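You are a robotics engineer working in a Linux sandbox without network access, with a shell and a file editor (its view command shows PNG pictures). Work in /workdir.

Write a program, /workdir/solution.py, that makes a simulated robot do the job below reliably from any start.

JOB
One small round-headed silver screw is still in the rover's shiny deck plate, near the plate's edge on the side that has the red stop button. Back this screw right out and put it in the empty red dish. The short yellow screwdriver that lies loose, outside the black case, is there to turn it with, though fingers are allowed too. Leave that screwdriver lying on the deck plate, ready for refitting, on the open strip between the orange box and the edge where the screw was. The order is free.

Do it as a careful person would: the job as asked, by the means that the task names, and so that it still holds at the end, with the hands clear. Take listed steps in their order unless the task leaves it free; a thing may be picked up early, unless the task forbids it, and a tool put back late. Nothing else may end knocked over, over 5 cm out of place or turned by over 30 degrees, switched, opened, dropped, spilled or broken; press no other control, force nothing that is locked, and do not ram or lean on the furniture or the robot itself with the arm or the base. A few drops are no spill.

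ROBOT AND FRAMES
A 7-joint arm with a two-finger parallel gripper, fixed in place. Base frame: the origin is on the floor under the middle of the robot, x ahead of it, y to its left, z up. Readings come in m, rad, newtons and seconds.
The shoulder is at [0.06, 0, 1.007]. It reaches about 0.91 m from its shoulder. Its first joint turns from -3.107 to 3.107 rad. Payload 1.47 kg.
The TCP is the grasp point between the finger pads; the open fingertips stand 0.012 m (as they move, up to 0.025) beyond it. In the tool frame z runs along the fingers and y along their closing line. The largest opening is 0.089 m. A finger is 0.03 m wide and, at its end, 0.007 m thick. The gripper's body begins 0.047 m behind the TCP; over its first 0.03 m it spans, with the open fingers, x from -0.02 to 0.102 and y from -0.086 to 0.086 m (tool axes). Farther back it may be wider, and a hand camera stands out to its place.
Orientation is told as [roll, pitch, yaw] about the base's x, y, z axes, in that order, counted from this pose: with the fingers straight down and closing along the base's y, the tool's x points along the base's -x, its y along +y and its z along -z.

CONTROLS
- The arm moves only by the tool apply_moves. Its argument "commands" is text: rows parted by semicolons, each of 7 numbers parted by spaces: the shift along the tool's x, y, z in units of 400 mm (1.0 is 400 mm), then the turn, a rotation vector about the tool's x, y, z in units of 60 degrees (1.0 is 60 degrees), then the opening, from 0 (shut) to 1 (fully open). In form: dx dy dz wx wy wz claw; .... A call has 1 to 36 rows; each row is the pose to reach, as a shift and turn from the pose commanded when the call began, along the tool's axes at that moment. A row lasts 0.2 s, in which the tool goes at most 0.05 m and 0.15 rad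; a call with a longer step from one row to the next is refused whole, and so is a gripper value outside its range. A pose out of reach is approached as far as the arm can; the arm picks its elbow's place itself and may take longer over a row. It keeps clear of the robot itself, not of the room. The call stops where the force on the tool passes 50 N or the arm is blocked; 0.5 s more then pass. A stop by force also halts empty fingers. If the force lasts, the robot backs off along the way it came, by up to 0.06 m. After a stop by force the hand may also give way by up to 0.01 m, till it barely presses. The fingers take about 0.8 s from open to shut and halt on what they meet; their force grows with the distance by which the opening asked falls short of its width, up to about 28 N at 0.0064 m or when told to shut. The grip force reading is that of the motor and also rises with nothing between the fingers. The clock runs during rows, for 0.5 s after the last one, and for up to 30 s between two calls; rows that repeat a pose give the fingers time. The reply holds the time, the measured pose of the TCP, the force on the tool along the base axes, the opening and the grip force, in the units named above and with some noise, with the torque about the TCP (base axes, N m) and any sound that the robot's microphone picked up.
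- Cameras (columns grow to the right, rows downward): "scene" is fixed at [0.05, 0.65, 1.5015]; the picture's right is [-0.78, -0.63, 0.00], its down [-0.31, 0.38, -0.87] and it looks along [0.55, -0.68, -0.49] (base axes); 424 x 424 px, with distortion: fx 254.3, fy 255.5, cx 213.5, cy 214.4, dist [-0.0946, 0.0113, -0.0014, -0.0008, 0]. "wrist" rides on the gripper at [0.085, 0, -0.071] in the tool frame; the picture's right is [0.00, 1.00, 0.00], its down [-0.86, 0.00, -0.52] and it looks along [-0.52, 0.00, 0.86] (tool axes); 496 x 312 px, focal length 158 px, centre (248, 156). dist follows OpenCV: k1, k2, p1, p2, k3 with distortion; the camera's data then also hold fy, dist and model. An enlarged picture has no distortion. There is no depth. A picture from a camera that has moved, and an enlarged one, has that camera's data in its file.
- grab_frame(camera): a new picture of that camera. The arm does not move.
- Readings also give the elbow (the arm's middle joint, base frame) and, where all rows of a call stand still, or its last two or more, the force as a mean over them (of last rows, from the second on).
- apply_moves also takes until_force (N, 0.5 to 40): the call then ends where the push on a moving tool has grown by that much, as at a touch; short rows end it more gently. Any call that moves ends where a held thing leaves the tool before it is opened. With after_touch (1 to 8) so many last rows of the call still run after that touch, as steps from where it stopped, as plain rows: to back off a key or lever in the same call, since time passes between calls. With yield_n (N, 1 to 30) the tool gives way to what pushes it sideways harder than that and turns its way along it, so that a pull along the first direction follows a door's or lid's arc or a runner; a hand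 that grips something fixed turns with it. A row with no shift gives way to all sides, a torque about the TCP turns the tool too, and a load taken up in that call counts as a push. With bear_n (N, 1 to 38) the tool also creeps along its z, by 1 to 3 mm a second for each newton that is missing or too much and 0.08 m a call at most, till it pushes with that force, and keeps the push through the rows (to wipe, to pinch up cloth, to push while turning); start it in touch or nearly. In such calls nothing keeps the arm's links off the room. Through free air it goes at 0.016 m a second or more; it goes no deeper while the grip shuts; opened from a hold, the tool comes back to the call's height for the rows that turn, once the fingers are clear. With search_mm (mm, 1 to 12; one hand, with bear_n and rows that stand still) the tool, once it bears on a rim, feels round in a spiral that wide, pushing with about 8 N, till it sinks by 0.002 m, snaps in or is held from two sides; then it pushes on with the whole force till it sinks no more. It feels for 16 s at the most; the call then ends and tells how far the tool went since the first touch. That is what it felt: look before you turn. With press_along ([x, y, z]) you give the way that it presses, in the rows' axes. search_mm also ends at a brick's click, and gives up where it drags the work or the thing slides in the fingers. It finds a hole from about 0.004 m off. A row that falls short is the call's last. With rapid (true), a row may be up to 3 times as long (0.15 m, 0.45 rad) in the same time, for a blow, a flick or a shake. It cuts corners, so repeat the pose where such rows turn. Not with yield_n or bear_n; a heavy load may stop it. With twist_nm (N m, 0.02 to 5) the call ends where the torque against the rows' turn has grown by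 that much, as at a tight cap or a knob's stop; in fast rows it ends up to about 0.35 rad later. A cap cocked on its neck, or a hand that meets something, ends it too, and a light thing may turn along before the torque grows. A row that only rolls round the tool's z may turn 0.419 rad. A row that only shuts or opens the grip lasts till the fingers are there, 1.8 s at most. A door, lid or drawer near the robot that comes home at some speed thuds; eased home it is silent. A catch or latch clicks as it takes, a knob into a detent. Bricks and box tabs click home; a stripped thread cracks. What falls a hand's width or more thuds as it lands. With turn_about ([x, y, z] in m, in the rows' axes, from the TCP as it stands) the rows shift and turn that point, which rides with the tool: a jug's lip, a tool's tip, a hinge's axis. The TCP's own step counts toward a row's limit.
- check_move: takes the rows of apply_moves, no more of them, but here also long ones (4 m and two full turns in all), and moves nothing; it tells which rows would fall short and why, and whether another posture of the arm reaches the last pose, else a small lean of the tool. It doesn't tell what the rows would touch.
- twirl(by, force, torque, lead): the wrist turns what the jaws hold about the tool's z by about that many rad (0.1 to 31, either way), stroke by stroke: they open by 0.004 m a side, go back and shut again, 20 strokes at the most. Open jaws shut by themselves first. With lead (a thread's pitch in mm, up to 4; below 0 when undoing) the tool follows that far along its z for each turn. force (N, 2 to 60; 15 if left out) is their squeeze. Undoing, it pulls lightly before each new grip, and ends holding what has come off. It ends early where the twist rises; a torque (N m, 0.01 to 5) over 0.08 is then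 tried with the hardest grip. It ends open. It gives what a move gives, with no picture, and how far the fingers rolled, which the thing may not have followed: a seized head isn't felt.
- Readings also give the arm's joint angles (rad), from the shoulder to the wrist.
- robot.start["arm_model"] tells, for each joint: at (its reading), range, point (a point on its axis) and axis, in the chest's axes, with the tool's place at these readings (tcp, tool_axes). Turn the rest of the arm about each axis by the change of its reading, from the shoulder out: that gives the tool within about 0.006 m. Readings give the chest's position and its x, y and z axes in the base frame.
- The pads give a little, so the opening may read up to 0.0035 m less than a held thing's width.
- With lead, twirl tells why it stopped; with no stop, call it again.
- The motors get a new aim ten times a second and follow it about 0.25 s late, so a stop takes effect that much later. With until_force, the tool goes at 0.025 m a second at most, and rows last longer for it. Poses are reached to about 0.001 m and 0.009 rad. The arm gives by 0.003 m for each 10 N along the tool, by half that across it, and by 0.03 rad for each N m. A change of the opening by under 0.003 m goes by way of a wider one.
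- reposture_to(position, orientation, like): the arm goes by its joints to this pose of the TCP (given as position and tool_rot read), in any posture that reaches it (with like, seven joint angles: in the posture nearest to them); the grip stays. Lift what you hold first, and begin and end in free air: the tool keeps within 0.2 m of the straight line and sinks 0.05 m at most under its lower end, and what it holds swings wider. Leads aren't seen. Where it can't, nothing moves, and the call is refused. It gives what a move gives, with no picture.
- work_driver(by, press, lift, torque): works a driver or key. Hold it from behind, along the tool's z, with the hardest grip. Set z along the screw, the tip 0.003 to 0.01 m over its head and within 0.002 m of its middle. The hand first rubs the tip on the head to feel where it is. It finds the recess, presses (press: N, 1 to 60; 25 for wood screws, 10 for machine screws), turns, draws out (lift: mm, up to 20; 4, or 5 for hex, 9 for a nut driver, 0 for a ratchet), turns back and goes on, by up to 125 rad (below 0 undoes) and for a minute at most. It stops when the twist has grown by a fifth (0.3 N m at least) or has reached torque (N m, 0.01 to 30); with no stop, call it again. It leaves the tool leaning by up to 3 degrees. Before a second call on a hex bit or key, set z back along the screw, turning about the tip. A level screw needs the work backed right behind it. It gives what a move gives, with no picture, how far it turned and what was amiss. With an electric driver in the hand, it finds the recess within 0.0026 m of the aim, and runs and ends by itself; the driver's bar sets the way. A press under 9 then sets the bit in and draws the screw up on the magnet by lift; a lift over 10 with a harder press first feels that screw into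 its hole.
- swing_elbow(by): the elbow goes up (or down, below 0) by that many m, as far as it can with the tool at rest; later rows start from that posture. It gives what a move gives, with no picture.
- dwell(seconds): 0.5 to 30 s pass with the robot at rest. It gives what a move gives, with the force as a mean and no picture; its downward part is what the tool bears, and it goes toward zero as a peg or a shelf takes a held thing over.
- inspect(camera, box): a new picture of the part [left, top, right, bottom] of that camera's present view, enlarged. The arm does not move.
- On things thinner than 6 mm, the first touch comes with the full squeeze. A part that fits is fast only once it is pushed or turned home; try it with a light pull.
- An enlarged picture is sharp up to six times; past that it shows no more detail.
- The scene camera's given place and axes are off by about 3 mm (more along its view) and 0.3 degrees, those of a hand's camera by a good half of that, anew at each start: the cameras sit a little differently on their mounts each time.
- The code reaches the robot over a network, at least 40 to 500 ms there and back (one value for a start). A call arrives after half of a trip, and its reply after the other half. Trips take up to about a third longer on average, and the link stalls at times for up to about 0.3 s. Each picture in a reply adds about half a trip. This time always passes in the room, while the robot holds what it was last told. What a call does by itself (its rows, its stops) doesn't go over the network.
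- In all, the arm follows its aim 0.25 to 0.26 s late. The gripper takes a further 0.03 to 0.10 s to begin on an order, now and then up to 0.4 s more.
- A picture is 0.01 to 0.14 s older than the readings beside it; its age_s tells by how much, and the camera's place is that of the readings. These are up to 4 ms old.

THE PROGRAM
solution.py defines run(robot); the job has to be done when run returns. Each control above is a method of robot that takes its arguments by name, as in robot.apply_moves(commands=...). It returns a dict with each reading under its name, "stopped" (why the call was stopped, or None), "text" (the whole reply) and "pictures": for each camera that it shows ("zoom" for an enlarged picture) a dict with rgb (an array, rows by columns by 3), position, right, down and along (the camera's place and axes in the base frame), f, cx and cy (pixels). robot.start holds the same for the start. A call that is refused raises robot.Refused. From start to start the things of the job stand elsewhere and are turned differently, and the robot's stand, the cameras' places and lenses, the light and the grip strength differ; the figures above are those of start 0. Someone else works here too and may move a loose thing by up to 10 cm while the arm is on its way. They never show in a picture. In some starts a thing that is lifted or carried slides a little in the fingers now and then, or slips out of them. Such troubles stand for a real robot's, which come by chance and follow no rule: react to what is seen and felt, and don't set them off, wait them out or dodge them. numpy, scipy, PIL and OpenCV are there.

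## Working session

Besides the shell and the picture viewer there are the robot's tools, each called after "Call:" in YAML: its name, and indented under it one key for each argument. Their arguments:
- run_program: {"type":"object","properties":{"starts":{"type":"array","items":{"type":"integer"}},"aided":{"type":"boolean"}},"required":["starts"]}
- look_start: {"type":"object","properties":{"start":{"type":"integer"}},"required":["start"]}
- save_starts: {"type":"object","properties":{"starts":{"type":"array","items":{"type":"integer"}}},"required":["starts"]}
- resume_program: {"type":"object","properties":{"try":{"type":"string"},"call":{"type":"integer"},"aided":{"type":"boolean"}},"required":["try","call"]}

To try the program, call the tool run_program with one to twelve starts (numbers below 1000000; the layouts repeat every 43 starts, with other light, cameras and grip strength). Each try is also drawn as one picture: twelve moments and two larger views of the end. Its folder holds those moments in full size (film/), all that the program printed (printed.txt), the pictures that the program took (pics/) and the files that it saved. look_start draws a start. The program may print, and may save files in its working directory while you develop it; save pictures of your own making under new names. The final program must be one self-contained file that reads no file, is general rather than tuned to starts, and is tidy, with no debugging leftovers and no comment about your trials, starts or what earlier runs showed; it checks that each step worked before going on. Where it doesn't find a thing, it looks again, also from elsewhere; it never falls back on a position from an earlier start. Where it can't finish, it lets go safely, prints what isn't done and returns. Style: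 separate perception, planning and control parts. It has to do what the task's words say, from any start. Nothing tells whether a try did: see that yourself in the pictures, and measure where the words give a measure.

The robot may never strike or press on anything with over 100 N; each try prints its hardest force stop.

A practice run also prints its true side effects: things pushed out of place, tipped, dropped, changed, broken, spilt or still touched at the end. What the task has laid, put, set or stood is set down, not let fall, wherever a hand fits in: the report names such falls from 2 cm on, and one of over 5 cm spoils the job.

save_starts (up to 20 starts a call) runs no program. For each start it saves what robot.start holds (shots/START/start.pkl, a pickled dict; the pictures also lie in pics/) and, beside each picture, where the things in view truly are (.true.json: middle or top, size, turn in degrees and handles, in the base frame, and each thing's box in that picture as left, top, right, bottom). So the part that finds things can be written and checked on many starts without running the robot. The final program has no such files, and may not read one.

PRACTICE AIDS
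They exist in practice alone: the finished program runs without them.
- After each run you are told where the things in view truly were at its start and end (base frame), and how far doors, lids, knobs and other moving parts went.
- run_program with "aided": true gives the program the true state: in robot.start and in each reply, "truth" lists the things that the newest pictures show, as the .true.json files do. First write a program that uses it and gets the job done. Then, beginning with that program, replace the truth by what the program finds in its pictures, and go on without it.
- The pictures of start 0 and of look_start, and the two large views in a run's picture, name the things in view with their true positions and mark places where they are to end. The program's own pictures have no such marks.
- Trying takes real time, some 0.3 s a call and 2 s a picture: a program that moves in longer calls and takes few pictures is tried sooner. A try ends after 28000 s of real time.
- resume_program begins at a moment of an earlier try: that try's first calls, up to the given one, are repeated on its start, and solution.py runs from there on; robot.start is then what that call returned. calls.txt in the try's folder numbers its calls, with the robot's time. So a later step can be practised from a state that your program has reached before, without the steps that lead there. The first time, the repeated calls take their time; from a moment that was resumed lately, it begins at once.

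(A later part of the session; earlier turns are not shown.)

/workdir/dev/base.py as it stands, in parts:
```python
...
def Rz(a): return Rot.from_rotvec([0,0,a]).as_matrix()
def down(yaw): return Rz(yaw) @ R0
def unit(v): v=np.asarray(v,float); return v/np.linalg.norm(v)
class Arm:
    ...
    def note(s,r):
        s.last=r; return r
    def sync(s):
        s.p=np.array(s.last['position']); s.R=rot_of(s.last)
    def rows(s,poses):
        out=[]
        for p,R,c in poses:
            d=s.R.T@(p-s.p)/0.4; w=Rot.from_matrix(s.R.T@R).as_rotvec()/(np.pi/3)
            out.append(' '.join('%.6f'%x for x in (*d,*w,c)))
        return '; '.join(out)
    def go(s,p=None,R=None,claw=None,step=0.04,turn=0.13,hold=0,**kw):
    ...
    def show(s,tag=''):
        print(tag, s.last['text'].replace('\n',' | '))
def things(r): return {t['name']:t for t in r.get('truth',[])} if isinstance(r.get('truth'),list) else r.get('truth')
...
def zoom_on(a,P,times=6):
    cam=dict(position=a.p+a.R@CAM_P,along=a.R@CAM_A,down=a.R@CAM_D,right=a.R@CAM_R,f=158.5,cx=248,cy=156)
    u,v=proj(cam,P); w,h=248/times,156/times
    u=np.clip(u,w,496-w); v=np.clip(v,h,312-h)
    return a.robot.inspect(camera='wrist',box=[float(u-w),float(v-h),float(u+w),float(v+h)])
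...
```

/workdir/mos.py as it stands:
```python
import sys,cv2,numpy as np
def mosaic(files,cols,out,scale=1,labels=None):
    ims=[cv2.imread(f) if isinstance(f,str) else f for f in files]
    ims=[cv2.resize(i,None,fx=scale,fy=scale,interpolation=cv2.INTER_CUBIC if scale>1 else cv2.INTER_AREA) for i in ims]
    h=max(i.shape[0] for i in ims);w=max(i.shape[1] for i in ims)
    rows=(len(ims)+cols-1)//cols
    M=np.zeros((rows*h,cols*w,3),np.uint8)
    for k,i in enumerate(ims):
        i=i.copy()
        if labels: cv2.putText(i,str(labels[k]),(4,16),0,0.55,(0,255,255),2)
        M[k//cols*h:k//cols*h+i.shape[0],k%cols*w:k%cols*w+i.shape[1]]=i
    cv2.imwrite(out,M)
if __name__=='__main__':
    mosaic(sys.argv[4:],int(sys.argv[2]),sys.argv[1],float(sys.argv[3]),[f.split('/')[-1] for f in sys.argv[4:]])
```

View /workdir/tmp/a.png

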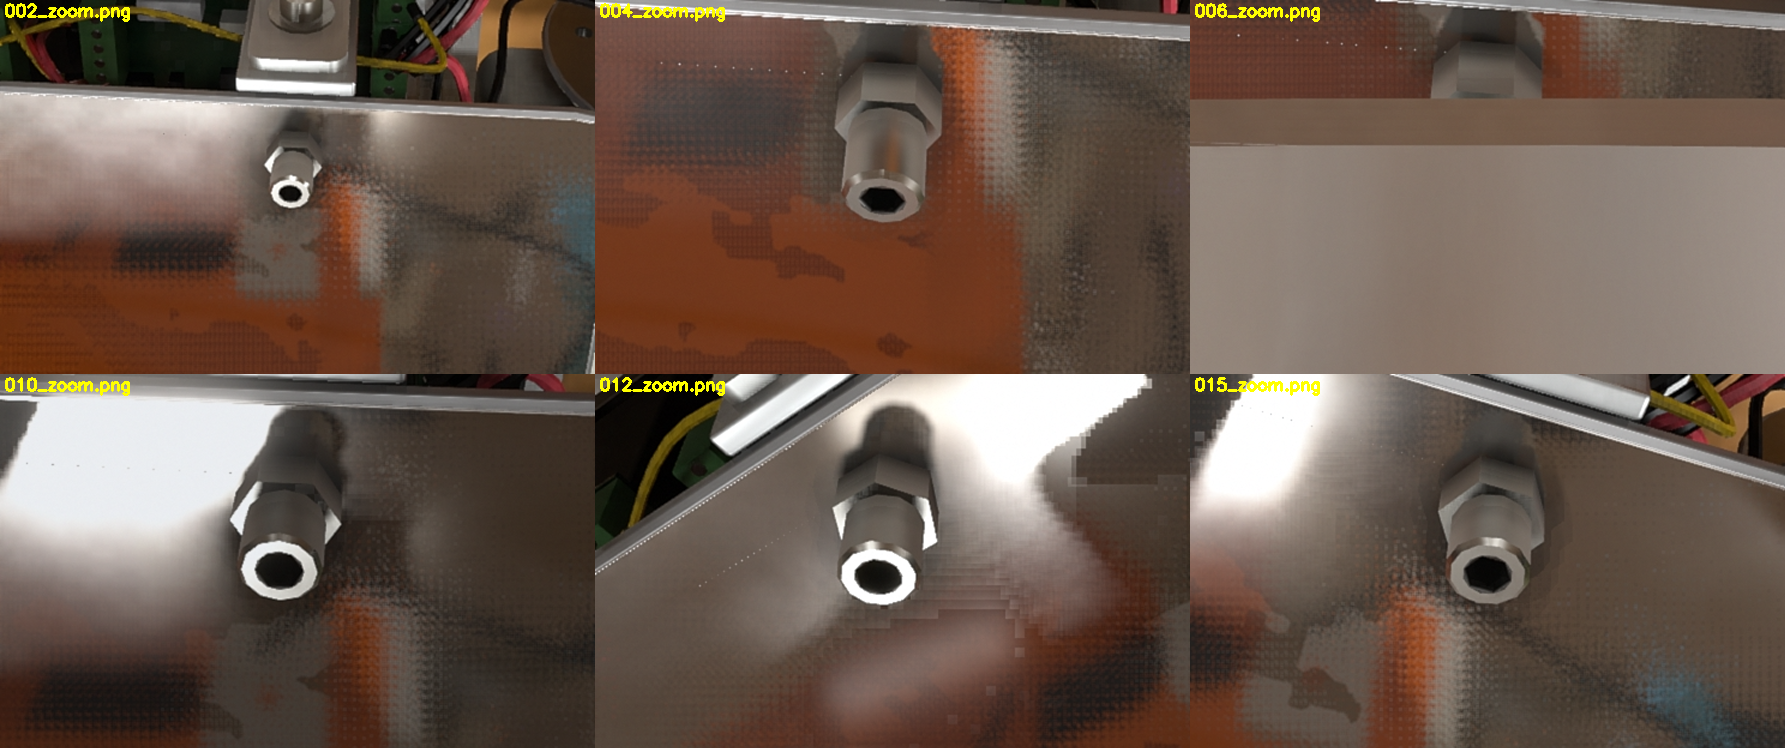

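```bash
cd /workdir; cat > summ2.py <<'E'
import json,glob,pickle,os,numpy as np
for s in sorted(int(x) for x in os.listdir('shots')):
    if not os.path.exists(f'shots/{s}/start.pkl'): continue
    st=pickle.load(open(f'shots/{s}/start.pkl','rb'))
    th={}
    for c in ('scene','wrist'):
        for t in json.load(open(f'shots/{s}/pics/000_{c}.true.json'))['things']:
            th[t['name']]=t
    d=th['rover deck']; yaw=np.radians(d['yaw']); o=np.array(d['top'])
    R=np.array([[np.cos(yaw),np.sin(yaw),0],[-np.sin(yaw),np.cos(yaw),0],[0,0,1]])
    f=lambda p:(R@(np.array(p)-o*[1,1,0])).round(3)
    D=th['red parts dish'];S=th['short cross screwdriver']
    print(s,d['yaw'],o[2],'shoulder',f([0.06,0,0])[:2],'dish',f(D['centre']),D['tilt'],'drv',f(S['centre'])[:2],(S['yaw']-d['yaw']+180)%360-180,'tcp',f(st['position']),'j',st['joint angles'])
E
python3 summ2.py
cat > dev/e1.py <<'E'
def run(robot):
    a=Arm(robot)
    T=things(robot.start)
    d=T['rover deck']; yaw=np.radians(d['yaw']); o=np.array(d['top'])
    X=np.array([np.cos(yaw),np.sin(yaw),0]); Y=np.array([-np.sin(yaw),np.cos(yaw),0]); Z=np.array([0,0,1.])
    N=unit(0.07*X-0.04*Y+Z)
    screw=np.array([0.615,0.104,1.073])+0.011*N
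    ty=yaw+np.pi/2
    tilt=Rot.from_rotvec(np.cross(Z,N)).as_matrix()
    R=tilt@down(ty)
    r=a.go(screw-0.1*Y+[0,0,0.1],R)
    # fingertip calibration on the deck
    spot=screw+0.045*X+0.012*Y
    for c in (0.0,0.1,0.2,0.3,0.5):
        a.go(spot+0.025*N,R,claw=c,hold=4)
        a.go(spot-0.01*N,R,step=0.002,until_force=3); a.show('touch'); print(c, a.last['width'], (np.array(a.last['position'])-screw)@N)
        a.go(spot+0.025*N,R)
    a.go(screw+0.04*N,R,claw=0.0,hold=4)
    a.go(screw+0.01*N,R,step=0.002,until_force=3); a.show('touch'); h=(np.array(a.last['position'])-screw)@N; print(h)
    a.go(screw+0.04*N,R)
    a.go(claw=0.22,hold=4)
    a.go(screw+(h-0.006)*N,R,step=0.003,hold=2); a.show('at'); zoom_on(a,screw)
    a.go(claw=0.0,hold=4); a.show('shut');zoom_on(a,screw)
    for k in range(4):
        r=robot.twirl(by=-12.0,force=30,lead=-0.8); a.note(r); a.sync(); a.show('twirl'); zoom_on(a,screw)
        print([t for t in a.robot.grab_frame(camera='wrist')['truth'] if t['name']=='deck screw'])
E
cat dev/base.py dev/e1.py > solution.py
```

```text
0 -90.0 1.068 shoulder [ 0.03  -0.656] dish [ 0.065 -0.067  0.77 ] 0 drv [-0.056 -0.197] 17.0 tcp [-0.121 -0.433  1.291] j [1.042, -0.414, -0.25, 1.429, -0.117, 2.112, -2.389]
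1 -90.0 1.068 shoulder [ 0.031 -0.606] dish [-0.059 -0.128  0.767] 0 drv [-0.102 -0.321] 28.0 tcp [-0.086 -0.275  1.255] j [1.696, -0.469, -0.84, 1.4, -0.387, 2.037, -2.409]
2 -90.0 1.068 shoulder [ 0.031 -0.557] dish [-0.186  0.013  0.77 ] 0 drv [-0.065 -0.321] 22.0 tcp [-0.082 -0.218  1.255] j [1.63, -0.415, -0.857, 1.382, -0.344, 2.016, -2.478]
3 0.0 1.068 shoulder [-0.309 -0.615] dish [-0.163 -0.016  0.77 ] 3 drv [-0.081 -0.315] 0.0 tcp [-0.244 -0.32   1.256] j [1.346, -0.38, 0.005, 1.555, 0.002, 1.967, -1.791]
4 -90.0 1.068 shoulder [ 0.082 -0.606] dish [ 0.017 -0.05   0.769] 2 drv [-0.134 -0.193] 158.0 tcp [-0.009 -0.285  1.256] j [1.707, -0.576, -0.782, 1.44, -0.457, 2.086, -2.367]
5 -90.0 1.068 shoulder [ 0.081 -0.656] dish [-0.057 -0.129  0.767] 0 drv [-0.168 -0.326] -174.0 tcp [-0.053 -0.425  1.346] j [1.073, -0.232, -0.358, 1.04, -0.11, 2.316, -2.492]
6 -135.0 1.067 shoulder [ 0.032 -0.624] dish [ 0.009 -0.086  0.769] 2 drv [-0.114 -0.315] 37.0 tcp [-0.055 -0.325  1.256] j [-0.644, -0.354, 0.093, 1.531, 0.035, 1.962, 2.597]
7 -135.0 1.068 shoulder [ 0.089 -0.574] dish [-0.058 -0.187  0.767] 0 drv [-0.053 -0.313] 7.0 tcp [-0.174 -0.371  1.256] j [1.559, -0.581, -0.777, 1.443, -0.459, 2.087, -2.512]
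8 -90.0 1.068 shoulder [ 0.031 -0.656] dish [-0.06  -0.135  0.767] 0 drv [-0.122 -0.309] 137.0 tcp [-0.288 -0.489  1.256] j [1.084, -0.197, 0.005, 1.393, 0.002, 1.946, -2.053]
9 -45.0 1.068 shoulder [-0.176 -0.624] dish [ 0.027 -0.201  0.767] 0 drv [-0.095 -0.217] -97.0 tcp [-0.004 -0.339  1.256] j [1.546, -0.517, -0.756, 1.45, -0.393, 2.051, -2.471]
10 -45.0 1.068 shoulder [-0.178 -0.624] dish [-0.248 -0.06   0.767] 0 drv [-0.083 -0.316] 0.0 tcp [ 0.058 -0.391  1.256] j [-1.576, -0.66, 0.782, 1.431, 0.538, 2.14, 2.543]
11 -90.0 1.068 shoulder [ 0.031 -0.606] dish [-0.349  0.092  0.769] 2 drv [-0.134 -0.188] 99.0 tcp [ 0.151 -0.369  1.298] j [-0.682, -0.386, 0.122, 1.395, 0.054, 2.129, 2.601]
12 -90.0 1.077 shoulder [ 0.141 -0.668] dish [ 0.134 -0.247  0.787] 24 drv [-0.065 -0.345] -16.0 tcp [-0.192 -0.522  1.256] j [1.15, -0.187, 0.005, 1.381, 0.002, 1.946, -1.984]
14 -90.0 1.068 shoulder [ 0.027 -0.657] dish [ 0.104 -0.145  0.807] 68 drv [-0.121 -0.226] -62.0 tcp [ 0.018 -0.325  1.256] j [1.791, -0.777, -0.757, 1.408, -0.66, 2.236, -2.389]
15 -89.0 1.067 shoulder [ 0.06  -0.607] dish [ 0.017 -0.167  0.767] 0 drv [-0.097 -0.314] -1.0 tcp [ 0.211 -0.385  1.305] j [-0.654, -0.354, 0.044, 1.347, 0.017, 2.149, 2.539]
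16 -180.0 1.068 shoulder [ 0.021 -0.616] dish [-0.033 -0.207  0.767] 0 drv [-0.081 -0.316] 0.0 tcp [ 0.017 -0.302  1.256] j [-1.555, -0.344, -0.002, 1.525, 0.0, 1.96, 1.585]
17 -90.0 1.068 shoulder [ 0.081 -0.606] dish [ 0.037 -0.195  0.767] 0 drv [-0.131 -0.209] 100.0 tcp [-0.133 -0.327  1.256] j [0.782, -0.229, -0.098, 1.421, -0.024, 1.948, -2.463]
18 -90.0 1.068 shoulder [ 0.031 -0.556] dish [-0.047 -0.157  0.767] 0 drv [-0.107 -0.341] -175.0 tcp [-0.152 -0.27   1.255] j [1.063, -0.288, -0.353, 1.454, -0.106, 1.957, -2.459]
19 -180.0 1.068 shoulder [ 0.071 -0.616] dish [-0.021 -0.207  0.767] 0 drv [-0.081 -0.316] 0.0 tcp [ 0.071 -0.302  1.255] j [-1.573, -0.344, 0.002, 1.525, 0.0, 1.96, 1.573]
```

Call:
run_program:
  starts: [1]
  aided: true

```text
start 1: the program ran to its end; ended at 118 s after 36 calls; force stops 0; side effects: none; picture: runs/005_start1/film.png
truly, at the start (base frame, m): red parts dish middle [0.538, 0.09, 0.767], turned -144.0 degrees; short cross screwdriver middle [0.345, 0.133, 0.76], turned -62.0 degrees; rover deck top [0.666, 0.031, 1.068], turned -90.0 degrees; helix antenna middle [0.695, 0.082, 1.324], turned -90.0 degrees; red stop button middle [0.652, -0.071, 1.138], slid to 0.0 (shut 0.0, open 0.006); front port wheel middle [0.469, 0.32, 0.878], turned to 2.3 degrees (shut 0.0, open 360.0); black cable loop middle [0.822, 0.064, 1.184], slid to -0.0 (shut 0.0, open 0.018); camera head middle [0.821, 0.219, 1.228], turned to -0.0 degrees (shut 0.0, open 50.0)
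truly, at the end (base frame, m): deck screw middle [0.615, 0.082, 1.073], turned 92.0 degrees; red parts dish middle [0.538, 0.09, 0.767], turned -144.0 degrees; short cross screwdriver middle [0.345, 0.133, 0.76], turned -62.0 degrees; rover deck top [0.666, 0.009, 1.067], turned -90.0 degrees; red stop button middle [0.651, -0.093, 1.138], slid to 0.0 (shut 0.0, open 0.006); rover middle [0.773, 0.029, 1.053], turned -90.0 degrees; black cable loop middle [0.821, 0.042, 1.183], slid to -0.0 (shut 0.0, open 0.018); helix antenna middle [0.695, 0.061, 1.324], turned -90.0 degrees; camera head middle [0.821, 0.198, 1.228], turned to -0.0 degrees (shut 0.0, open 50.0); orange box lid middle [0.837, -0.038, 1.187], turned to 5.8 degrees (shut 6.0, open 118.0); battery pack middle [0.85, -0.048, 1.108], turned -90.0 degrees; front port wheel middle [0.469, 0.298, 0.877], turned to -7.6 degrees (shut 0.0, open 360.0); whip aerial middle [0.926, 0.123, 1.304], turned -90.0 degrees; computer mouse middle [0.757, 0.163, 0.769], turned -106.0 degrees; rear port wheel middle [0.419, -0.169, 0.878], turned to -14.8 degrees (shut 0.0, open 360.0); helix antenna middle [0.97, 0.07, 1.337], turned -90.0 degrees
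truly, parts that move: red stop button slides from 0 (shut) to 6 (open) mm: 0 at the start, 0 to 0 on the way, 0 at the end; front port wheel turns from 0 (shut) to 360 (open) degrees: 2.3 at the start, -7.6 to 2.4 on the way, -7.6 at the end; black cable loop slides from 0 (shut) to 18 (open) mm: -0 at the start, -0 to -0 on the way, -0 at the end; camera head turns from 0 (shut) to 50 (open) degrees: -0 at the start, -0 to -0 on the way, -0 at the end; orange box lid turns from 6 (shut) to 118 (open) degrees: 5.8 at the start, 5.8 to 5.8 on the way, 5.8 at the end; rear port wheel turns from 0 (shut) to 360 (open) degrees: -4.7 at the start, -14.8 to -4.7 on the way, -14.8 at the end
 -0.1] | wrist_torque: [0.01, 0.0, -0.04] | width: 0.0 | finger_force: 13.3 | joint angles: [2.447, -0.627, -1.763, 1.267, -0.571, 1.646, 0.265] | elbow: [0.2306, -0.0739, 1.2423] | chest position: [0.0001, 0.0001, 1.0069] | chest axes: [[1.0, 0.0, 0.0], [0.0, 1.0, 0.0], [0.0, 0.0, 1.0]] | fingers rolled: -3.316 | strokes: 2 | stopped: the grip shut on nothing
[{'name': 'deck screw', 'centre': [0.615, 0.082, 1.073], 'size': [0.009, 0.009, 0.022], 'yaw': 92.0, 'tilt': 5, 'foot_top_z': [1.061, 1.084]}]
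twirl time: 112.9 | position: [0.6088, 0.1149, 1.1064] | tool_rot: [-0.063, 0.047, -2.859] | wrist_force: [0.0, 0.3, -0.3] | mean force: [-0.13, -0.01, -0.29] | wrist_torque: [0.01, -0.03, -0.01] | width: 0.0 | finger_force: 13.2 | joint angles: [2.447, -0.627, -1.763, 1.267, -0.571, 1.646, 0.265] | elbow: [0.2304, -0.0767, 1.2355] | chest position: [0.0001, 0.0001, 1.0069] | chest axes: [[1.0, 0.0, 0.0], [0.0, 1.0, 0.0], [0.0, 0.0, 1.0]] | fingers rolled: 0.0 | strokes: 0 | stopped: the jaws are shut, and hold nothing
[{'name': 'deck screw', 'centre': [0.615, 0.082, 1.073], 'size': [0.009, 0.009, 0.022], 'yaw': 92.0, 'tilt': 5, 'foot_top_z': [1.061, 1.084]}]
twirl time: 115.3 | position: [0.6088, 0.1149, 1.1064] | tool_rot: [-0.063, 0.047, -2.859] | wrist_force: [0.4, 0.1, -0.3] | mean force: [-0.25, 0.0, -0.05] | wrist_torque: [-0.03, 0.0, 0.02] | width: 0.0 | finger_force: 13.3 | joint angles: [2.447, -0.627, -1.763, 1.267, -0.571, 1.646, 0.265] | elbow: [0.2307, -0.0755, 1.238] | chest position: [0.0001, 0.0001, 1.0069] | chest axes: [[1.0, 0.0, 0.0], [0.0, 1.0, 0.0], [0.0, 0.0, 1.0]] | fingers rolled: 0.0 | strokes: 0 | stopped: the jaws are shut, and hold nothing
[{'name': 'deck screw', 'centre': [0.615, 0.082, 1.073], 'size': [0.009, 0.009, 0.022], 'yaw': 92.0, 'tilt': 5, 'foot_top_z': [1.061, 1.084]}]
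twirl time: 117.6 | position: [0.6088, 0.1149, 1.1064] | tool_rot: [-0.063, 0.047, -2.859] | wrist_force: [0.0, -0.1, 0.1] | mean force: [-0.1, 0.03, 0.14] | wrist_torque: [-0.02, 0.01, 0.01] | width: 0.0 | finger_force: 13.3 | joint angles: [2.447, -0.627, -1.763, 1.267, -0.571, 1.646, 0.265] | elbow: [0.2307, -0.0755, 1.238] | chest position: [0.0001, 0.0001, 1.0069] | chest axes: [[1.0, 0.0, 0.0], [0.0, 1.0, 0.0], [0.0, 0.0, 1.0]] | fingers rolled: 0.0 | strokes: 0 | stopped: the jaws are shut, and hold nothing
[{'name': 'deck screw', 'centre': [0.615, 0.082, 1.073], 'size': [0.009, 0.009, 0.022], 'yaw': 92.0, 'tilt': 5, 'foot_top_z': [1.061, 1.084]}]
```

```bash
cd /workdir; sed -e 's/| joint angles.*chest axes: [^|]*//' runs/005_start1/printed.txt | cut -c1-400; cat runs/005_start1/calls.txt | tr '\n' ';'; python3 mos.py tmp/a.png 3 1 $(ls runs/005_start1/pics/*zoom.png)
```

```text
STOP stopped in row 11: the force on the tool changed by as much as was asked; the commanded pose now lies on the row's line, as far along as the tool got
touch time: 6.4 | position: [0.6266, 0.0567, 1.0919] | tool_rot: [0.068, -0.04, 0.002] | wrist_force: [-0.6, 0.9, 0.1] | wrist_torque: [-0.02, 0.01, 0.0] | width: 0.0 | finger_force: 16.1 | stopped in row 11: the force on the tool changed by as much as was asked; the commanded pose now lies on the row's line, as far along as the tool got
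0.0 0.0 0.01067666494825004
STOP stopped in row 11: the force on the tool changed by as much as was asked; the commanded pose now lies on the row's line, as far along as the tool got
touch time: 12.0 | position: [0.6256, 0.0582, 1.0929] | tool_rot: [0.068, -0.04, -0.009] | wrist_force: [-0.2, -0.5, 0.3] | wrist_torque: [0.0, 0.02, -0.02] | width: 0.0082 | finger_force: 0.0 | stopped in row 11: the force on the tool changed by as much as was asked; the commanded pose now lies on the row's line, as far along as the tool got
0.1 0.0082 0.01160864093236791
STOP stopped in row 11: the force on the tool changed by as much as was asked; the commanded pose now lies on the row's line, as far along as the tool got
touch time: 17.3 | position: [0.6264, 0.058, 1.0933] | tool_rot: [0.068, -0.04, 0.0] | wrist_force: [-0.3, 0.0, 0.8] | wrist_torque: [-0.03, -0.01, 0.01] | width: 0.0182 | finger_force: 0.0 | stopped in row 11: the force on the tool changed by as much as was asked; the commanded pose now lies on the row's line, as far along as the tool got
0.2 0.0182 0.011989405452082382
STOP stopped in row 11: the force on the tool changed by as much as was asked; the commanded pose now lies on the row's line, as far along as the tool got
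touch time: 22.6 | position: [0.6265, 0.0574, 1.0928] | tool_rot: [0.075, -0.036, 0.0] | wrist_force: [-1.3, -0.2, -0.2] | wrist_torque: [0.01, 0.0, 0.01] | width: 0.0272 | finger_force: 0.1 | stopped in row 11: the force on the tool changed by as much as was asked; the commanded pose now lies on the row's line, as far along as the tool got
0.3 0.0272 0.01152889967169473
STOP stopped in row 11: the force on the tool changed by as much as was asked; the commanded pose now lies on the row's line, as far along as the tool got
touch time: 28.1 | position: [0.6262, 0.0583, 1.0917] | tool_rot: [0.07, -0.042, 0.0] | wrist_force: [0.3, 0.1, 0.3] | wrist_torque: [-0.02, 0.02, 0.01] | width: 0.044 | finger_force: 0.2 | stopped in row 11: the force on the tool changed by as much as was asked; the commanded pose now lies on the row's line, as far along as the tool got
0.5 0.044 0.010381622283759018
STOP stopped in row 11: the force on the tool changed by as much as was asked; the commanded pose now lies on the row's line, as far along as the tool got
touch time: 33.5 | position: [0.6139, 0.1014, 1.108] | tool_rot: [0.071, -0.04, -0.003] | wrist_force: [-0.4, -0.4, 0.7] | wrist_torque: [0.02, -0.01, 0.0] | width: 0.0 | finger_force: 17.4 | stopped in row 11: the force on the tool changed by as much as was asked; the commanded pose now lies on the row's line, as far along as the tool got
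0.024112070605925184
at time: 38.8 | position: [0.6136, 0.1013, 1.1025] | tool_rot: [0.071, -0.04, -0.003] | wrist_force: [-0.3, -0.4, -0.5] | mean force: [0.08, 0.22, -0.28] | wrist_torque: [0.0, 0.0, 0.02] | width: 0.0201 | finger_force: 0.2 
shut time: 40.9 | position: [0.6137, 0.1017, 1.1026] | tool_rot: [0.071, -0.04, -0.003] | wrist_force: [-0.7, 1.3, -0.2] | mean force: [0.21, 0.97, -0.22] | wrist_torque: [0.04, 0.03, 0.0] | width: 0.0092 | finger_force: 24.1 
twirl time: 110.6 | position: [0.6088, 0.1149, 1.1064] | tool_rot: [-0.063, 0.047, -2.859] | wrist_force: [0.5, -0.2, 0.5] | mean force: [-0.13, 0.02, -0.1] | wrist_torque: [0.01, 0.0, -0.04] | width: 0.0 | finger_force: 13.3 | fingers rolled: -3.316 | strokes: 2 | stopped: the grip shut on nothing
[{'name': 'deck screw', 'centre': [0.615, 0.082, 1.073], 'size': [0.009, 0.009, 0.022], 'yaw': 92.0, 'tilt': 5, 'foot_top_z': [1.061, 1.084]}]
twirl time: 112.9 | position: [0.6088, 0.1149, 1.1064] | tool_rot: [-0.063, 0.047, -2.859] | wrist_force: [0.0, 0.3, -0.3] | mean force: [-0.13, -0.01, -0.29] | wrist_torque: [0.01, -0.03, -0.01] | width: 0.0 | finger_force: 13.2 | fingers rolled: 0.0 | strokes: 0 | stopped: the jaws are shut, and hold nothing
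[{'name': 'deck screw', 'centre': [0.615, 0.082, 1.073], 'size': [0.009, 0.009, 0.022], 'yaw': 92.0, 'tilt': 5, 'foot_top_z': [1.061, 1.084]}]
twirl time: 115.3 | position: [0.6088, 0.1149, 1.1064] | tool_rot: [-0.063, 0.047, -2.859] | wrist_force: [0.4, 0.1, -0.3] | mean force: [-0.25, 0.0, -0.05] | wrist_torque: [-0.03, 0.0, 0.02] | width: 0.0 | finger_force: 13.3 | fingers rolled: 0.0 | strokes: 0 | stopped: the jaws are shut, and hold nothing
[{'name': 'deck screw', 'centre': [0.615, 0.082, 1.073], 'size': [0.009, 0.009, 0.022], 'yaw': 92.0, 'tilt': 5, 'foot_top_z': [1.061, 1.084]}]
twirl time: 117.6 | position: [0.6088, 0.1149, 1.1064] | tool_rot: [-0.063, 0.047, -2.859] | wrist_force: [0.0, -0.1, 0.1] | mean force: [-0.1, 0.03, 0.14] | wrist_torque: [-0.02, 0.01, 0.01] | width: 0.0 | finger_force: 13.3 | fingers rolled: 0.0 | strokes: 0 | stopped: the jaws are shut, and hold nothing
[{'name': 'deck screw', 'centre': [0.615, 0.082, 1.073], 'size': [0.009, 0.009, 0.022], 'yaw': 92.0, 'tilt': 5, 'foot_top_z': [1.061, 1.084]}]
1 1.5 s apply_moves;2 3.7 s apply_moves;3 6.4 s apply_moves;4 7.4 s apply_moves;5 9.2 s apply_moves;6 12.0 s apply_moves;7 12.8 s apply_moves;8 14.6 s apply_moves;9 17.3 s apply_moves;10 18.1 s apply_moves;11 19.9 s apply_moves;12 22.6 s apply_moves;13 23.4 s apply_moves;14 25.4 s apply_moves;15 28.1 s apply_moves;16 28.9 s apply_moves;17 30.7 s apply_moves;18 33.5 s apply_moves;19 34.4 s apply_moves;20 36.2 s apply_moves;21 38.8 s apply_moves;22 38.9 s inspect;23 40.9 s apply_moves;24 41.0 s inspect;25 110.6 s twirl;26 110.7 s inspect;27 110.8 s grab_frame;28 112.9 s twirl;29 113.0 s inspect;30 113.1 s grab_frame;31 115.3 s twirl;32 115.4 s inspect;33 115.5 s grab_frame;34 117.6 s twirl;35 117.7 s inspect;36 117.9 s grab_frame;
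```

View /workdir/tmp/a.png

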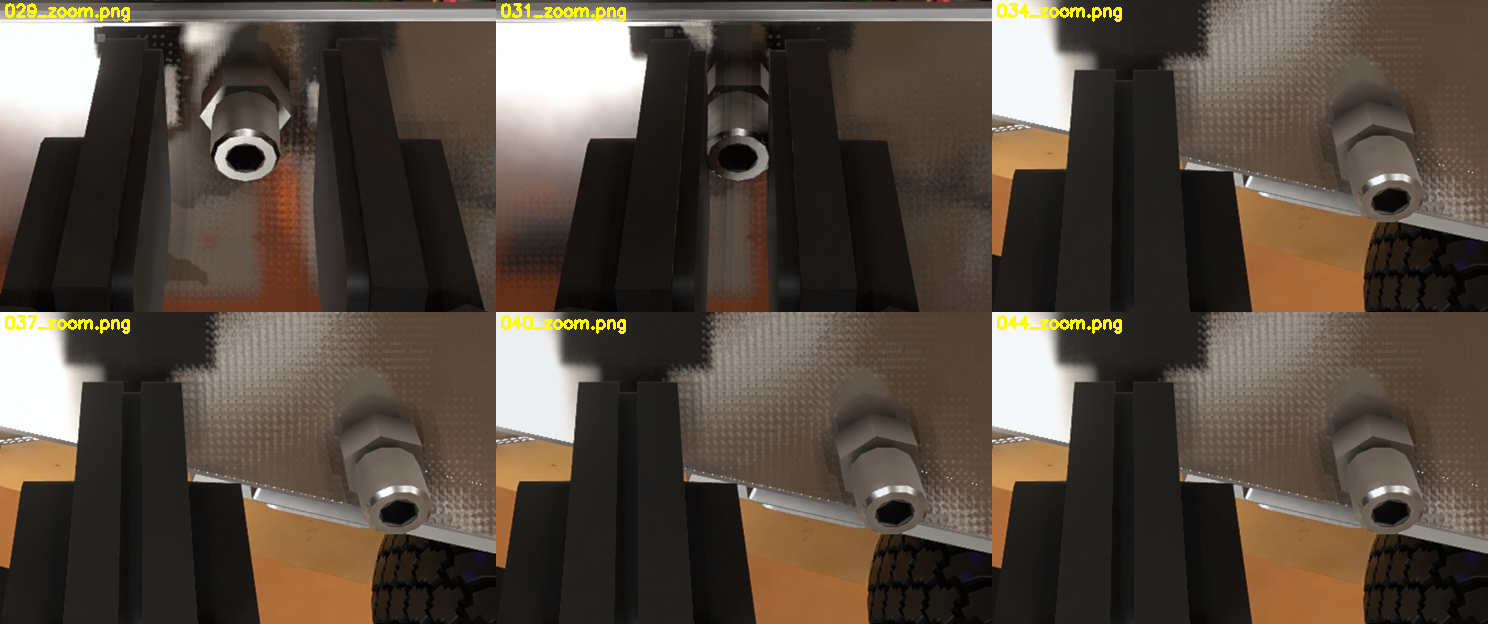

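View /workdir/runs/005_start1/film.png

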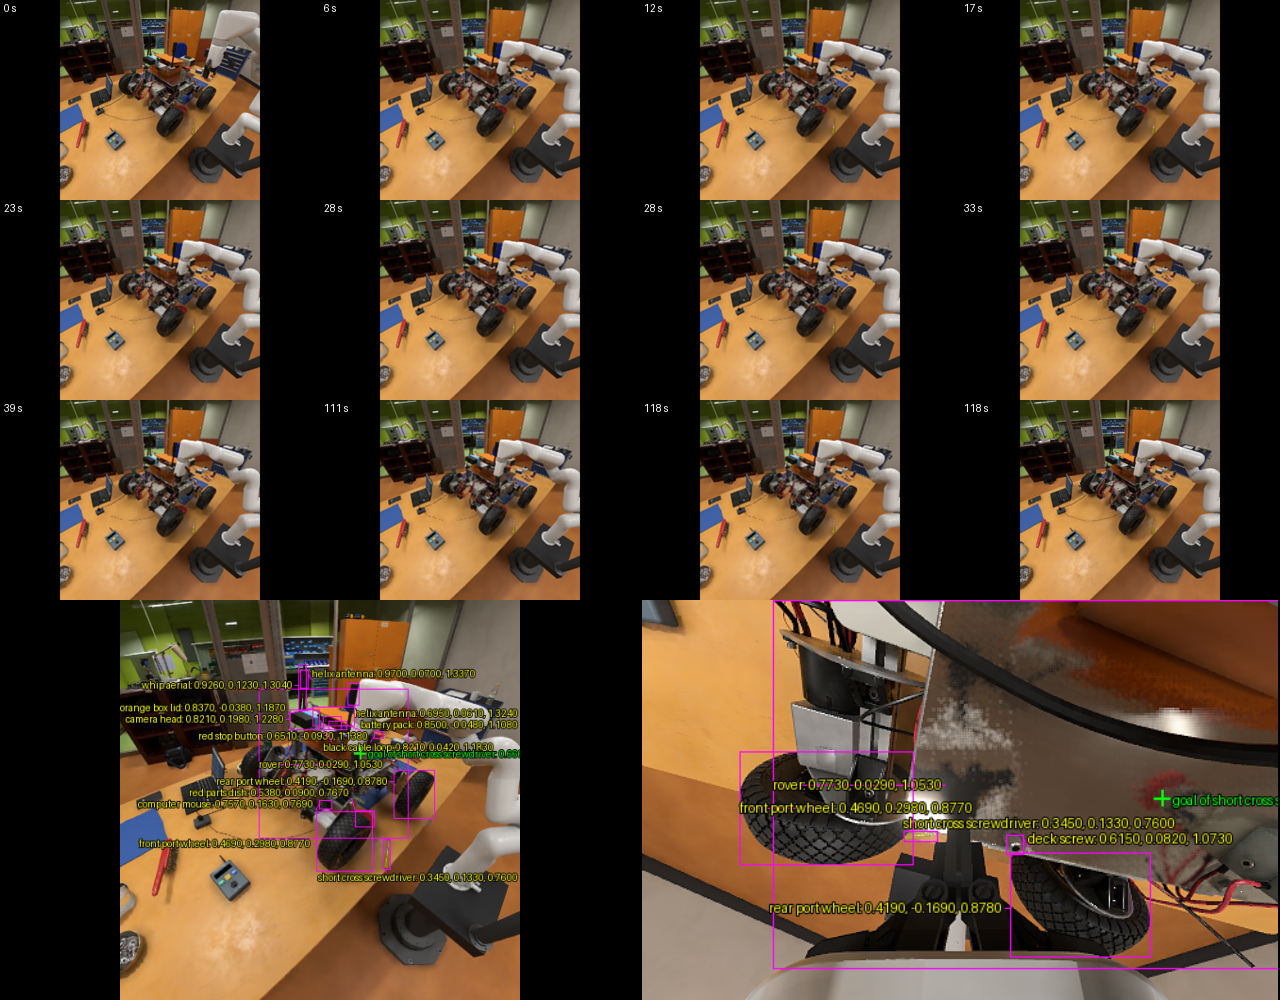

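```bash
cd /workdir; cat > dev/e1.py <<'E'
def seq(a,poses,**kw):
    r=a.note(a.robot.apply_moves(commands=a.rows(poses),**kw))
    if r['stopped']: print('STOP',r['stopped']); a.sync()
    else: a.p,a.R,a.claw=poses[-1]
    return r
def run(robot):
    a=Arm(robot)
    T=things(robot.start)
    d=T['rover deck']; yaw=np.radians(d['yaw']); o=np.array(d['top'])
    X=np.array([np.cos(yaw),np.sin(yaw),0]); Y=np.array([-np.sin(yaw),np.cos(yaw),0]); Z=np.array([0,0,1.])
    N=unit(0.07*X-0.04*Y+Z)
    screw=np.array([0.615,0.104,1.073])+0.011*N
    ty=yaw+np.pi/2
    tilt=Rot.from_rotvec(np.cross(Z,N)).as_matrix()
    RR=lambda t: tilt@down(ty+t)
    r=a.go(screw-0.1*Y+[0,0,0.1],RR(0))
    lo,hi=-1.25,0.35
    a.go(screw+0.04*N,RR(lo),claw=0.22)
    h=0.0185
    a.go(screw+h*N,step=0.004,hold=1)
    for k in range(90):
        p=screw+h*N
        poses=[(p,RR(lo),0.0)]*2
        poses+=[(p+0.0015*N*i/4,RR(lo+(hi-lo)*i/4),0.0) for i in range(1,5)]
        poses+=[poses[-1]]*3
        r=seq(a,poses)
        F=np.array(r['mean force']); print(k,r['time'],'F',(a.R.T@F).round(2),'w',r['width'],'tq',r['wrist_torque'],'off',(a.R.T@(np.array(r['position'])-a.p)*1000).round(1),'h',round(h,4))
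        if k%6==0:
            z=zoom_on(a,screw+(h-0.0185)*N); print([ (t['centre'],t['yaw']) for t in z['truth'] if t['name'] in('deck screw','rover deck') and 'centre' in t])
        if abs(F@N)<1.0:
            r=a.go(a.p+0.003*N,hold=3); F=np.array(r['mean force']); print('pull',F@N)
            if abs(F@N)<1.5: break
        h+=0.0008*(hi-lo)/(2*np.pi)
        p=screw+h*N
        poses=[(p,RR(hi),0.0),(p,RR(hi),0.22),(p,RR(hi),0.22)]+[(p,RR(hi+(lo-hi)*i/4),0.22) for i in range(1,5)]
        seq(a,poses)
    a.go(a.p+0.02*N,step=0.003,until_force=8); a.show('out')
    z=zoom_on(a,a.p+a.R[:,2]*0.025); print([t for t in z['truth'] if t['name']=='deck screw'])
    robot.grab_frame(camera='wrist')
E
cat dev/base.py dev/e1.py > solution.py
```

```text
(no output)
```

Call:
run_program:
  starts: [1]
  aided: true

```text
start 1: the program ran to its end; ended at 50 s after 24 calls; force stops 0; side effects: deck screw is still touched; picture: runs/006_start1/film.png
truly, at the start (base frame, m): red parts dish middle [0.538, 0.09, 0.767], turned -144.0 degrees; short cross screwdriver middle [0.345, 0.133, 0.76], turned -62.0 degrees; rover deck top [0.666, 0.031, 1.068], turned -90.0 degrees; helix antenna middle [0.695, 0.082, 1.324], turned -90.0 degrees; red stop button middle [0.652, -0.071, 1.138], slid to 0.0 (shut 0.0, open 0.006); front port wheel middle [0.469, 0.32, 0.878], turned to 2.3 degrees (shut 0.0, open 360.0); black cable loop middle [0.822, 0.064, 1.184], slid to -0.0 (shut 0.0, open 0.018); camera head middle [0.821, 0.219, 1.228], turned to -0.0 degrees (shut 0.0, open 50.0)
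truly, at the end (base frame, m): deck screw middle [0.615, 0.102, 1.096], turned -82.0 degrees; red parts dish middle [0.538, 0.09, 0.767], turned -144.0 degrees; short cross screwdriver middle [0.345, 0.133, 0.76], turned -62.0 degrees; rover deck top [0.666, 0.031, 1.068], turned -90.0 degrees; red stop button middle [0.652, -0.071, 1.138], slid to 0.0 (shut 0.0, open 0.006); helix antenna middle [0.695, 0.083, 1.324], turned -90.0 degrees; black cable loop middle [0.822, 0.064, 1.184], slid to -0.0 (shut 0.0, open 0.018); rover middle [0.773, 0.051, 1.053], turned -90.0 degrees; orange box lid middle [0.838, -0.015, 1.187], turned to 5.8 degrees (shut 6.0, open 118.0); camera head middle [0.821, 0.22, 1.228], turned to -0.0 degrees (shut 0.0, open 50.0); battery pack middle [0.85, -0.026, 1.108], turned -90.0 degrees; whip aerial middle [0.926, 0.145, 1.304], turned -90.0 degrees; front port wheel middle [0.469, 0.32, 0.878], turned to 2.5 degrees (shut 0.0, open 360.0); computer mouse middle [0.757, 0.163, 0.769], turned -106.0 degrees; rear port wheel middle [0.419, -0.147, 0.878], turned to -4.5 degrees (shut 0.0, open 360.0); helix antenna middle [0.97, 0.092, 1.337], turned -90.0 degrees
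truly, parts that move: red stop button slides from 0 (shut) to 6 (open) mm: 0 at the start, 0 to 0 on the way, 0 at the end; front port wheel turns from 0 (shut) to 360 (open) degrees: 2.3 at the start, 2.3 to 2.5 on the way, 2.5 at the end; black cable loop slides from 0 (shut) to 18 (open) mm: -0 at the start, -0 to -0 on the way, -0 at the end; camera head turns from 0 (shut) to 50 (open) degrees: -0 at the start, -0 to -0 on the way, -0 at the end; orange box lid turns from 6 (shut) to 118 (open) degrees: 5.8 at the start, 5.8 to 5.8 on the way, 5.8 at the end; rear port wheel turns from 0 (shut) to 360 (open) degrees: -4.7 at the start, -4.7 to -4.5 on the way, -4.5 at the end
0 8.7 F [3.87 1.3  3.52] w 0.0091 tq [-0.01, 0.11, 0.05] off [ 0.6 -0.8  1.4] h 0.0185
[([0.615, 0.104, 1.073], 2.0)]
1 13.8 F [0.78 0.53 3.68] w 0.0087 tq [-0.02, 0.01, 0.03] off [ 0.1 -0.4  1.4] h 0.0187
2 18.9 F [ 3.12 -0.13  1.88] w 0.0092 tq [0.0, 0.08, -0.01] off [ 0.4 -0.6  0.9] h 0.0189
3 24.1 F [-0.07  0.03  2.67] w 0.0091 tq [0.05, -0.03, -0.01] off [-0.5 -0.5  0.9] h 0.0191
4 29.2 F [-0.07  0.41  2.46] w 0.0092 tq [0.02, -0.02, 0.0] off [ 0.1 -0.1  0.4] h 0.0193
5 34.4 F [0.76 0.37 5.31] w 0.0087 tq [-0.04, 0.04, -0.01] off [ 0.  -0.1  1.1] h 0.0195
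6 40.2 F [0.73 0.51 1.15] w 0.0092 tq [-0.02, 0.03, 0.03] off [-0.2 -0.2  0.6] h 0.0197
[([0.615, 0.104, 1.074], -172.0)]
7 46.1 F [-0.   -0.28 -0.27] w 0.0087 tq [0.0, 0.02, -0.04] off [-0.1  0.2 -1.2] h 0.0199
pull 0.09947722268981223
out time: 49.6 | position: [0.613, 0.0997, 1.1284] | tool_rot: [0.05, -0.061, 0.347] | wrist_force: [-0.1, 0.4, 1.1] | wrist_torque: [0.0, -0.02, 0.04] | width: 0.0087 | finger_force: 23.2 | joint angles: [2.463, -0.661, -1.719, 1.171, -0.634, 1.728, -2.953] | elbow: [0.2394, -0.0724, 1.233] | joints allow a turn about the tool's z of: [6.283, -0.175] | chest position: [0.0001, 0.0001, 1.0069] | chest axes: [[1.0, 0.0, 0.0], [0.0, 1.0, 0.0], [0.0, 0.0, 1.0]]
[{'name': 'deck screw', 'centre': [0.615, 0.102, 1.096], 'size': [0.009, 0.009, 0.022], 'yaw': -82.0, 'tilt': 5, 'foot_top_z': [1.085, 1.108]}]
```

```bash
cd /workdir; cut -c1-200 runs/006_start1/printed.txt
```

```text
0 8.7 F [3.87 1.3  3.52] w 0.0091 tq [-0.01, 0.11, 0.05] off [ 0.6 -0.8  1.4] h 0.0185
[([0.615, 0.104, 1.073], 2.0)]
1 13.8 F [0.78 0.53 3.68] w 0.0087 tq [-0.02, 0.01, 0.03] off [ 0.1 -0.4  1.4] h 0.0187
2 18.9 F [ 3.12 -0.13  1.88] w 0.0092 tq [0.0, 0.08, -0.01] off [ 0.4 -0.6  0.9] h 0.0189
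3 24.1 F [-0.07  0.03  2.67] w 0.0091 tq [0.05, -0.03, -0.01] off [-0.5 -0.5  0.9] h 0.0191
4 29.2 F [-0.07  0.41  2.46] w 0.0092 tq [0.02, -0.02, 0.0] off [ 0.1 -0.1  0.4] h 0.0193
5 34.4 F [0.76 0.37 5.31] w 0.0087 tq [-0.04, 0.04, -0.01] off [ 0.  -0.1  1.1] h 0.0195
6 40.2 F [0.73 0.51 1.15] w 0.0092 tq [-0.02, 0.03, 0.03] off [-0.2 -0.2  0.6] h 0.0197
[([0.615, 0.104, 1.074], -172.0)]
7 46.1 F [-0.   -0.28 -0.27] w 0.0087 tq [0.0, 0.02, -0.04] off [-0.1  0.2 -1.2] h 0.0199
pull 0.09947722268981223
out time: 49.6 | position: [0.613, 0.0997, 1.1284] | tool_rot: [0.05, -0.061, 0.347] | wrist_force: [-0.1, 0.4, 1.1] | wrist_torque: [0.0, -0.02, 0.04] | width: 0.0087 | finger_force: 23.2 | joint ang
[{'name': 'deck screw', 'centre': [0.615, 0.102, 1.096], 'size': [0.009, 0.009, 0.022], 'yaw': -82.0, 'tilt': 5, 'foot_top_z': [1.085, 1.108]}]
```

```bash
cd /workdir; cat > dev/e2.py <<'E'
def tool(X,Y,Z,head,pitch,roll):
    """fingers along heading (0=+Y, + toward -X), pitched down; roll 0 = camera on top"""
    h=np.cos(head)*Y-np.sin(head)*X
    z=np.cos(pitch)*h-np.sin(pitch)*Z; x=np.sin(pitch)*h+np.cos(pitch)*Z
    return np.stack([x,np.cross(z,x),z],1)@Rz(roll)
def run(robot):
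    a=Arm(robot)
    T=things(robot.start)
    d=T['rover deck']; yaw=np.radians(d['yaw']); o=np.array(d['top'])*[1,1,0]
    X=np.array([np.cos(yaw),np.sin(yaw),0]); Y=np.array([-np.sin(yaw),np.cos(yaw),0]); Z=np.array([0,0,1.])
    W=lambda x,y,z:o+x*X+y*Y+z*Z
    ty=yaw+np.pi/2; D=np.radians
    def shot(tag):
        r=a.last; print(tag,r['position'],r['joint angles'],r['wrist_force'],r['stopped'],(np.array(r['position'])-a.p).round(3))
        robot.grab_frame(camera='wrist')
    a.go(W(-0.05,-0.3,1.2),down(ty-1.5),claw=1.0); a.go(R=down(ty-np.pi)); shot('turned')
    for x,y,z,hd,pt,rl in [(-0.05,-0.2,1.1,0,45,0),(-0.05,-0.2,1.0,0,30,0),(-0.05,-0.2,0.92,0,20,0),(-0.05,-0.2,0.86,0,10,0),(-0.05,-0.18,0.83,0,10,0),
         (-0.09,-0.18,0.83,0,10,0),(-0.02,-0.18,0.83,0,10,0),(-0.05,-0.15,0.83,20,10,0),(-0.05,-0.15,0.83,-15,10,0),(-0.05,-0.2,0.86,0,10,0)]:
        a.go(W(x,y,z),tool(X,Y,Z,D(hd),D(pt),D(rl)),step=0.025,turn=0.1); shot((x,y,z,hd,pt,rl))
        if z==0.83 and x==-0.05 and hd==0: robot.grab_frame(camera='scene')
E
cat dev/base.py dev/e2.py > solution.py
```

```text
(no output)
```

Call:
run_program:
  starts: [0]
  aided: true

```text
start 0: the program ran to its end; ended at 32 s after 24 calls; force stops 0; side effects: none; picture: runs/007_start0/film.png
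truly, at the start (base frame, m): red parts dish middle [0.649, -0.035, 0.77], turned 149.0 degrees; short cross screwdriver middle [0.519, 0.086, 0.76], turned -73.0 degrees; rover deck top [0.716, 0.03, 1.068], turned -90.0 degrees
truly, at the end (base frame, m): red parts dish middle [0.649, -0.035, 0.77], turned 149.0 degrees; short cross screwdriver middle [0.519, 0.086, 0.76], turned -73.0 degrees; rover deck top [0.717, 0.022, 1.067], turned -90.0 degrees; front port wheel middle [0.519, 0.311, 0.878], turned to -2.0 degrees (shut 0.0, open 360.0); rear port wheel middle [0.469, -0.156, 0.878], turned to -5.1 degrees (shut 0.0, open 360.0); computer mouse middle [0.807, 0.163, 0.769], turned -106.0 degrees; rover middle [0.823, 0.041, 1.053], turned -90.0 degrees; red stop button middle [0.702, -0.08, 1.137], slid to 0.0 (shut 0.0, open 0.006)
truly, parts that move: red stop button slides from 0 (shut) to 6 (open) mm: 0 at the start, 0 to 0 on the way, 0 at the end; rear port wheel turns from 0 (shut) to 360 (open) degrees: -4.2 at the start, -5.1 to -4.2 on the way, -5.1 at the end; front port wheel turns from 0 (shut) to 360 (open) degrees: 1.6 at the start, -2 to 1.6 on the way, -2 at the end; camera wing knob turns from -90 (shut) to 0 (open) degrees: -0 at the start, -0 to -0 on the way, -0 at the end; black cable loop slides from 0 (shut) to 18 (open) mm: -0 at the start, -0 to -0 on the way, -0 at the end; orange box lid turns from 6 (shut) to 118 (open) degrees: 5.8 at the start, 5.8 to 5.8 on the way, 5.8 at the end; camera head turns from 0 (shut) to 50 (open) degrees: -0 at the start, -0 to -0 on the way, -0 at the end
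turned [0.4159, 0.0804, 1.2] [0.387, -0.284, -0.126, 1.653, -0.037, 1.775, 0.264] [-0.9, -1.0, -0.3] None [-0.  0.  0.]
(-0.05, -0.2, 1.1, 0, 45, 0) [0.5155, 0.0804, 1.1006] [0.278, -0.552, -0.073, 2.503, -0.417, 0.447, 0.504] [0.4, 0.0, -1.2] None [-0.001  0.     0.001]
(-0.05, -0.2, 1.0, 0, 30, 0) [0.516, 0.0809, 1.0005] [-0.806, -0.569, 0.843, 2.827, -0.59, -0.447, 0.888] [0.7, -0.7, -0.3] None [0.    0.001 0.   ]
(-0.05, -0.2, 0.92, 0, 20, 0) [0.5156, 0.0806, 0.9209] [-1.545, -0.845, 1.787, 2.89, -0.037, -1.075, 0.892] [0.4, -0.5, -0.1] None [-0.     0.001  0.001]
(-0.05, -0.2, 0.86, 0, 10, 0) [0.517, 0.0804, 0.8609] [-1.754, -1.236, 2.211, 2.765, 0.424, -1.337, 1.056] [-0.9, 0.7, 0.5] None [0.001 0.    0.001]
(-0.05, -0.18, 0.83, 0, 10, 0) [0.5362, 0.081, 0.8309] [-1.817, -1.332, 2.267, 2.653, 0.471, -1.325, 1.072] [0.0, 0.5, 0.2] None [0.    0.001 0.001]
(-0.09, -0.18, 0.83, 0, 10, 0) [0.536, 0.1203, 0.8294] [-1.702, -1.29, 2.295, 2.625, 0.56, -1.199, 1.007] [0.6, 0.2, -0.5] None [ 0.     0.    -0.001]
(-0.02, -0.18, 0.83, 0, 10, 0) [0.5361, 0.0554, 0.8299] [-1.876, -1.377, 2.244, 2.658, 0.435, -1.377, 1.119] [-1.5, 10.1, 2.1] None [ 0.     0.005 -0.   ]
(-0.05, -0.15, 0.83, 20, 10, 0) [0.5669, 0.0799, 0.8311] [-1.944, -1.878, 1.916, 2.449, 0.278, -1.653, 1.581] [-0.6, 0.3, 0.3] None [ 0.001 -0.     0.001]
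(-0.05, -0.15, 0.83, -15, 10, 0) [0.566, 0.0794, 0.8298] [-1.459, -1.56, 2.105, 2.594, 0.52, -0.703, 1.346] [-0.1, -0.4, 0.1] None [ 0.    -0.001 -0.   ]
(-0.05, -0.2, 0.86, 0, 10, 0) [0.5164, 0.0802, 0.8594] [-1.55, -1.534, 2.073, 2.798, 0.353, -1.218, 1.419] [0.3, -1.0, -1.3] None [ 0.     0.    -0.001]
```

```bash
cd /workdir; R=$(ls -d runs/* | tail -1); cut -c1-200 $R/printed.txt; python3 mos.py tmp/a.png 3 1.2 $(ls $R/pics/*.png | tail -12)
```

```text
turned [0.4159, 0.0804, 1.2] [0.387, -0.284, -0.126, 1.653, -0.037, 1.775, 0.264] [-0.9, -1.0, -0.3] None [-0.  0.  0.]
(-0.05, -0.2, 1.1, 0, 45, 0) [0.5155, 0.0804, 1.1006] [0.278, -0.552, -0.073, 2.503, -0.417, 0.447, 0.504] [0.4, 0.0, -1.2] None [-0.001  0.     0.001]
(-0.05, -0.2, 1.0, 0, 30, 0) [0.516, 0.0809, 1.0005] [-0.806, -0.569, 0.843, 2.827, -0.59, -0.447, 0.888] [0.7, -0.7, -0.3] None [0.    0.001 0.   ]
(-0.05, -0.2, 0.92, 0, 20, 0) [0.5156, 0.0806, 0.9209] [-1.545, -0.845, 1.787, 2.89, -0.037, -1.075, 0.892] [0.4, -0.5, -0.1] None [-0.     0.001  0.001]
(-0.05, -0.2, 0.86, 0, 10, 0) [0.517, 0.0804, 0.8609] [-1.754, -1.236, 2.211, 2.765, 0.424, -1.337, 1.056] [-0.9, 0.7, 0.5] None [0.001 0.    0.001]
(-0.05, -0.18, 0.83, 0, 10, 0) [0.5362, 0.081, 0.8309] [-1.817, -1.332, 2.267, 2.653, 0.471, -1.325, 1.072] [0.0, 0.5, 0.2] None [0.    0.001 0.001]
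(-0.09, -0.18, 0.83, 0, 10, 0) [0.536, 0.1203, 0.8294] [-1.702, -1.29, 2.295, 2.625, 0.56, -1.199, 1.007] [0.6, 0.2, -0.5] None [ 0.     0.    -0.001]
(-0.02, -0.18, 0.83, 0, 10, 0) [0.5361, 0.0554, 0.8299] [-1.876, -1.377, 2.244, 2.658, 0.435, -1.377, 1.119] [-1.5, 10.1, 2.1] None [ 0.     0.005 -0.   ]
(-0.05, -0.15, 0.83, 20, 10, 0) [0.5669, 0.0799, 0.8311] [-1.944, -1.878, 1.916, 2.449, 0.278, -1.653, 1.581] [-0.6, 0.3, 0.3] None [ 0.001 -0.     0.001]
(-0.05, -0.15, 0.83, -15, 10, 0) [0.566, 0.0794, 0.8298] [-1.459, -1.56, 2.105, 2.594, 0.52, -0.703, 1.346] [-0.1, -0.4, 0.1] None [ 0.    -0.001 -0.   ]
(-0.05, -0.2, 0.86, 0, 10, 0) [0.5164, 0.0802, 0.8594] [-1.55, -1.534, 2.073, 2.798, 0.353, -1.218, 1.419] [0.3, -1.0, -1.3] None [ 0.     0.    -0.001]
```

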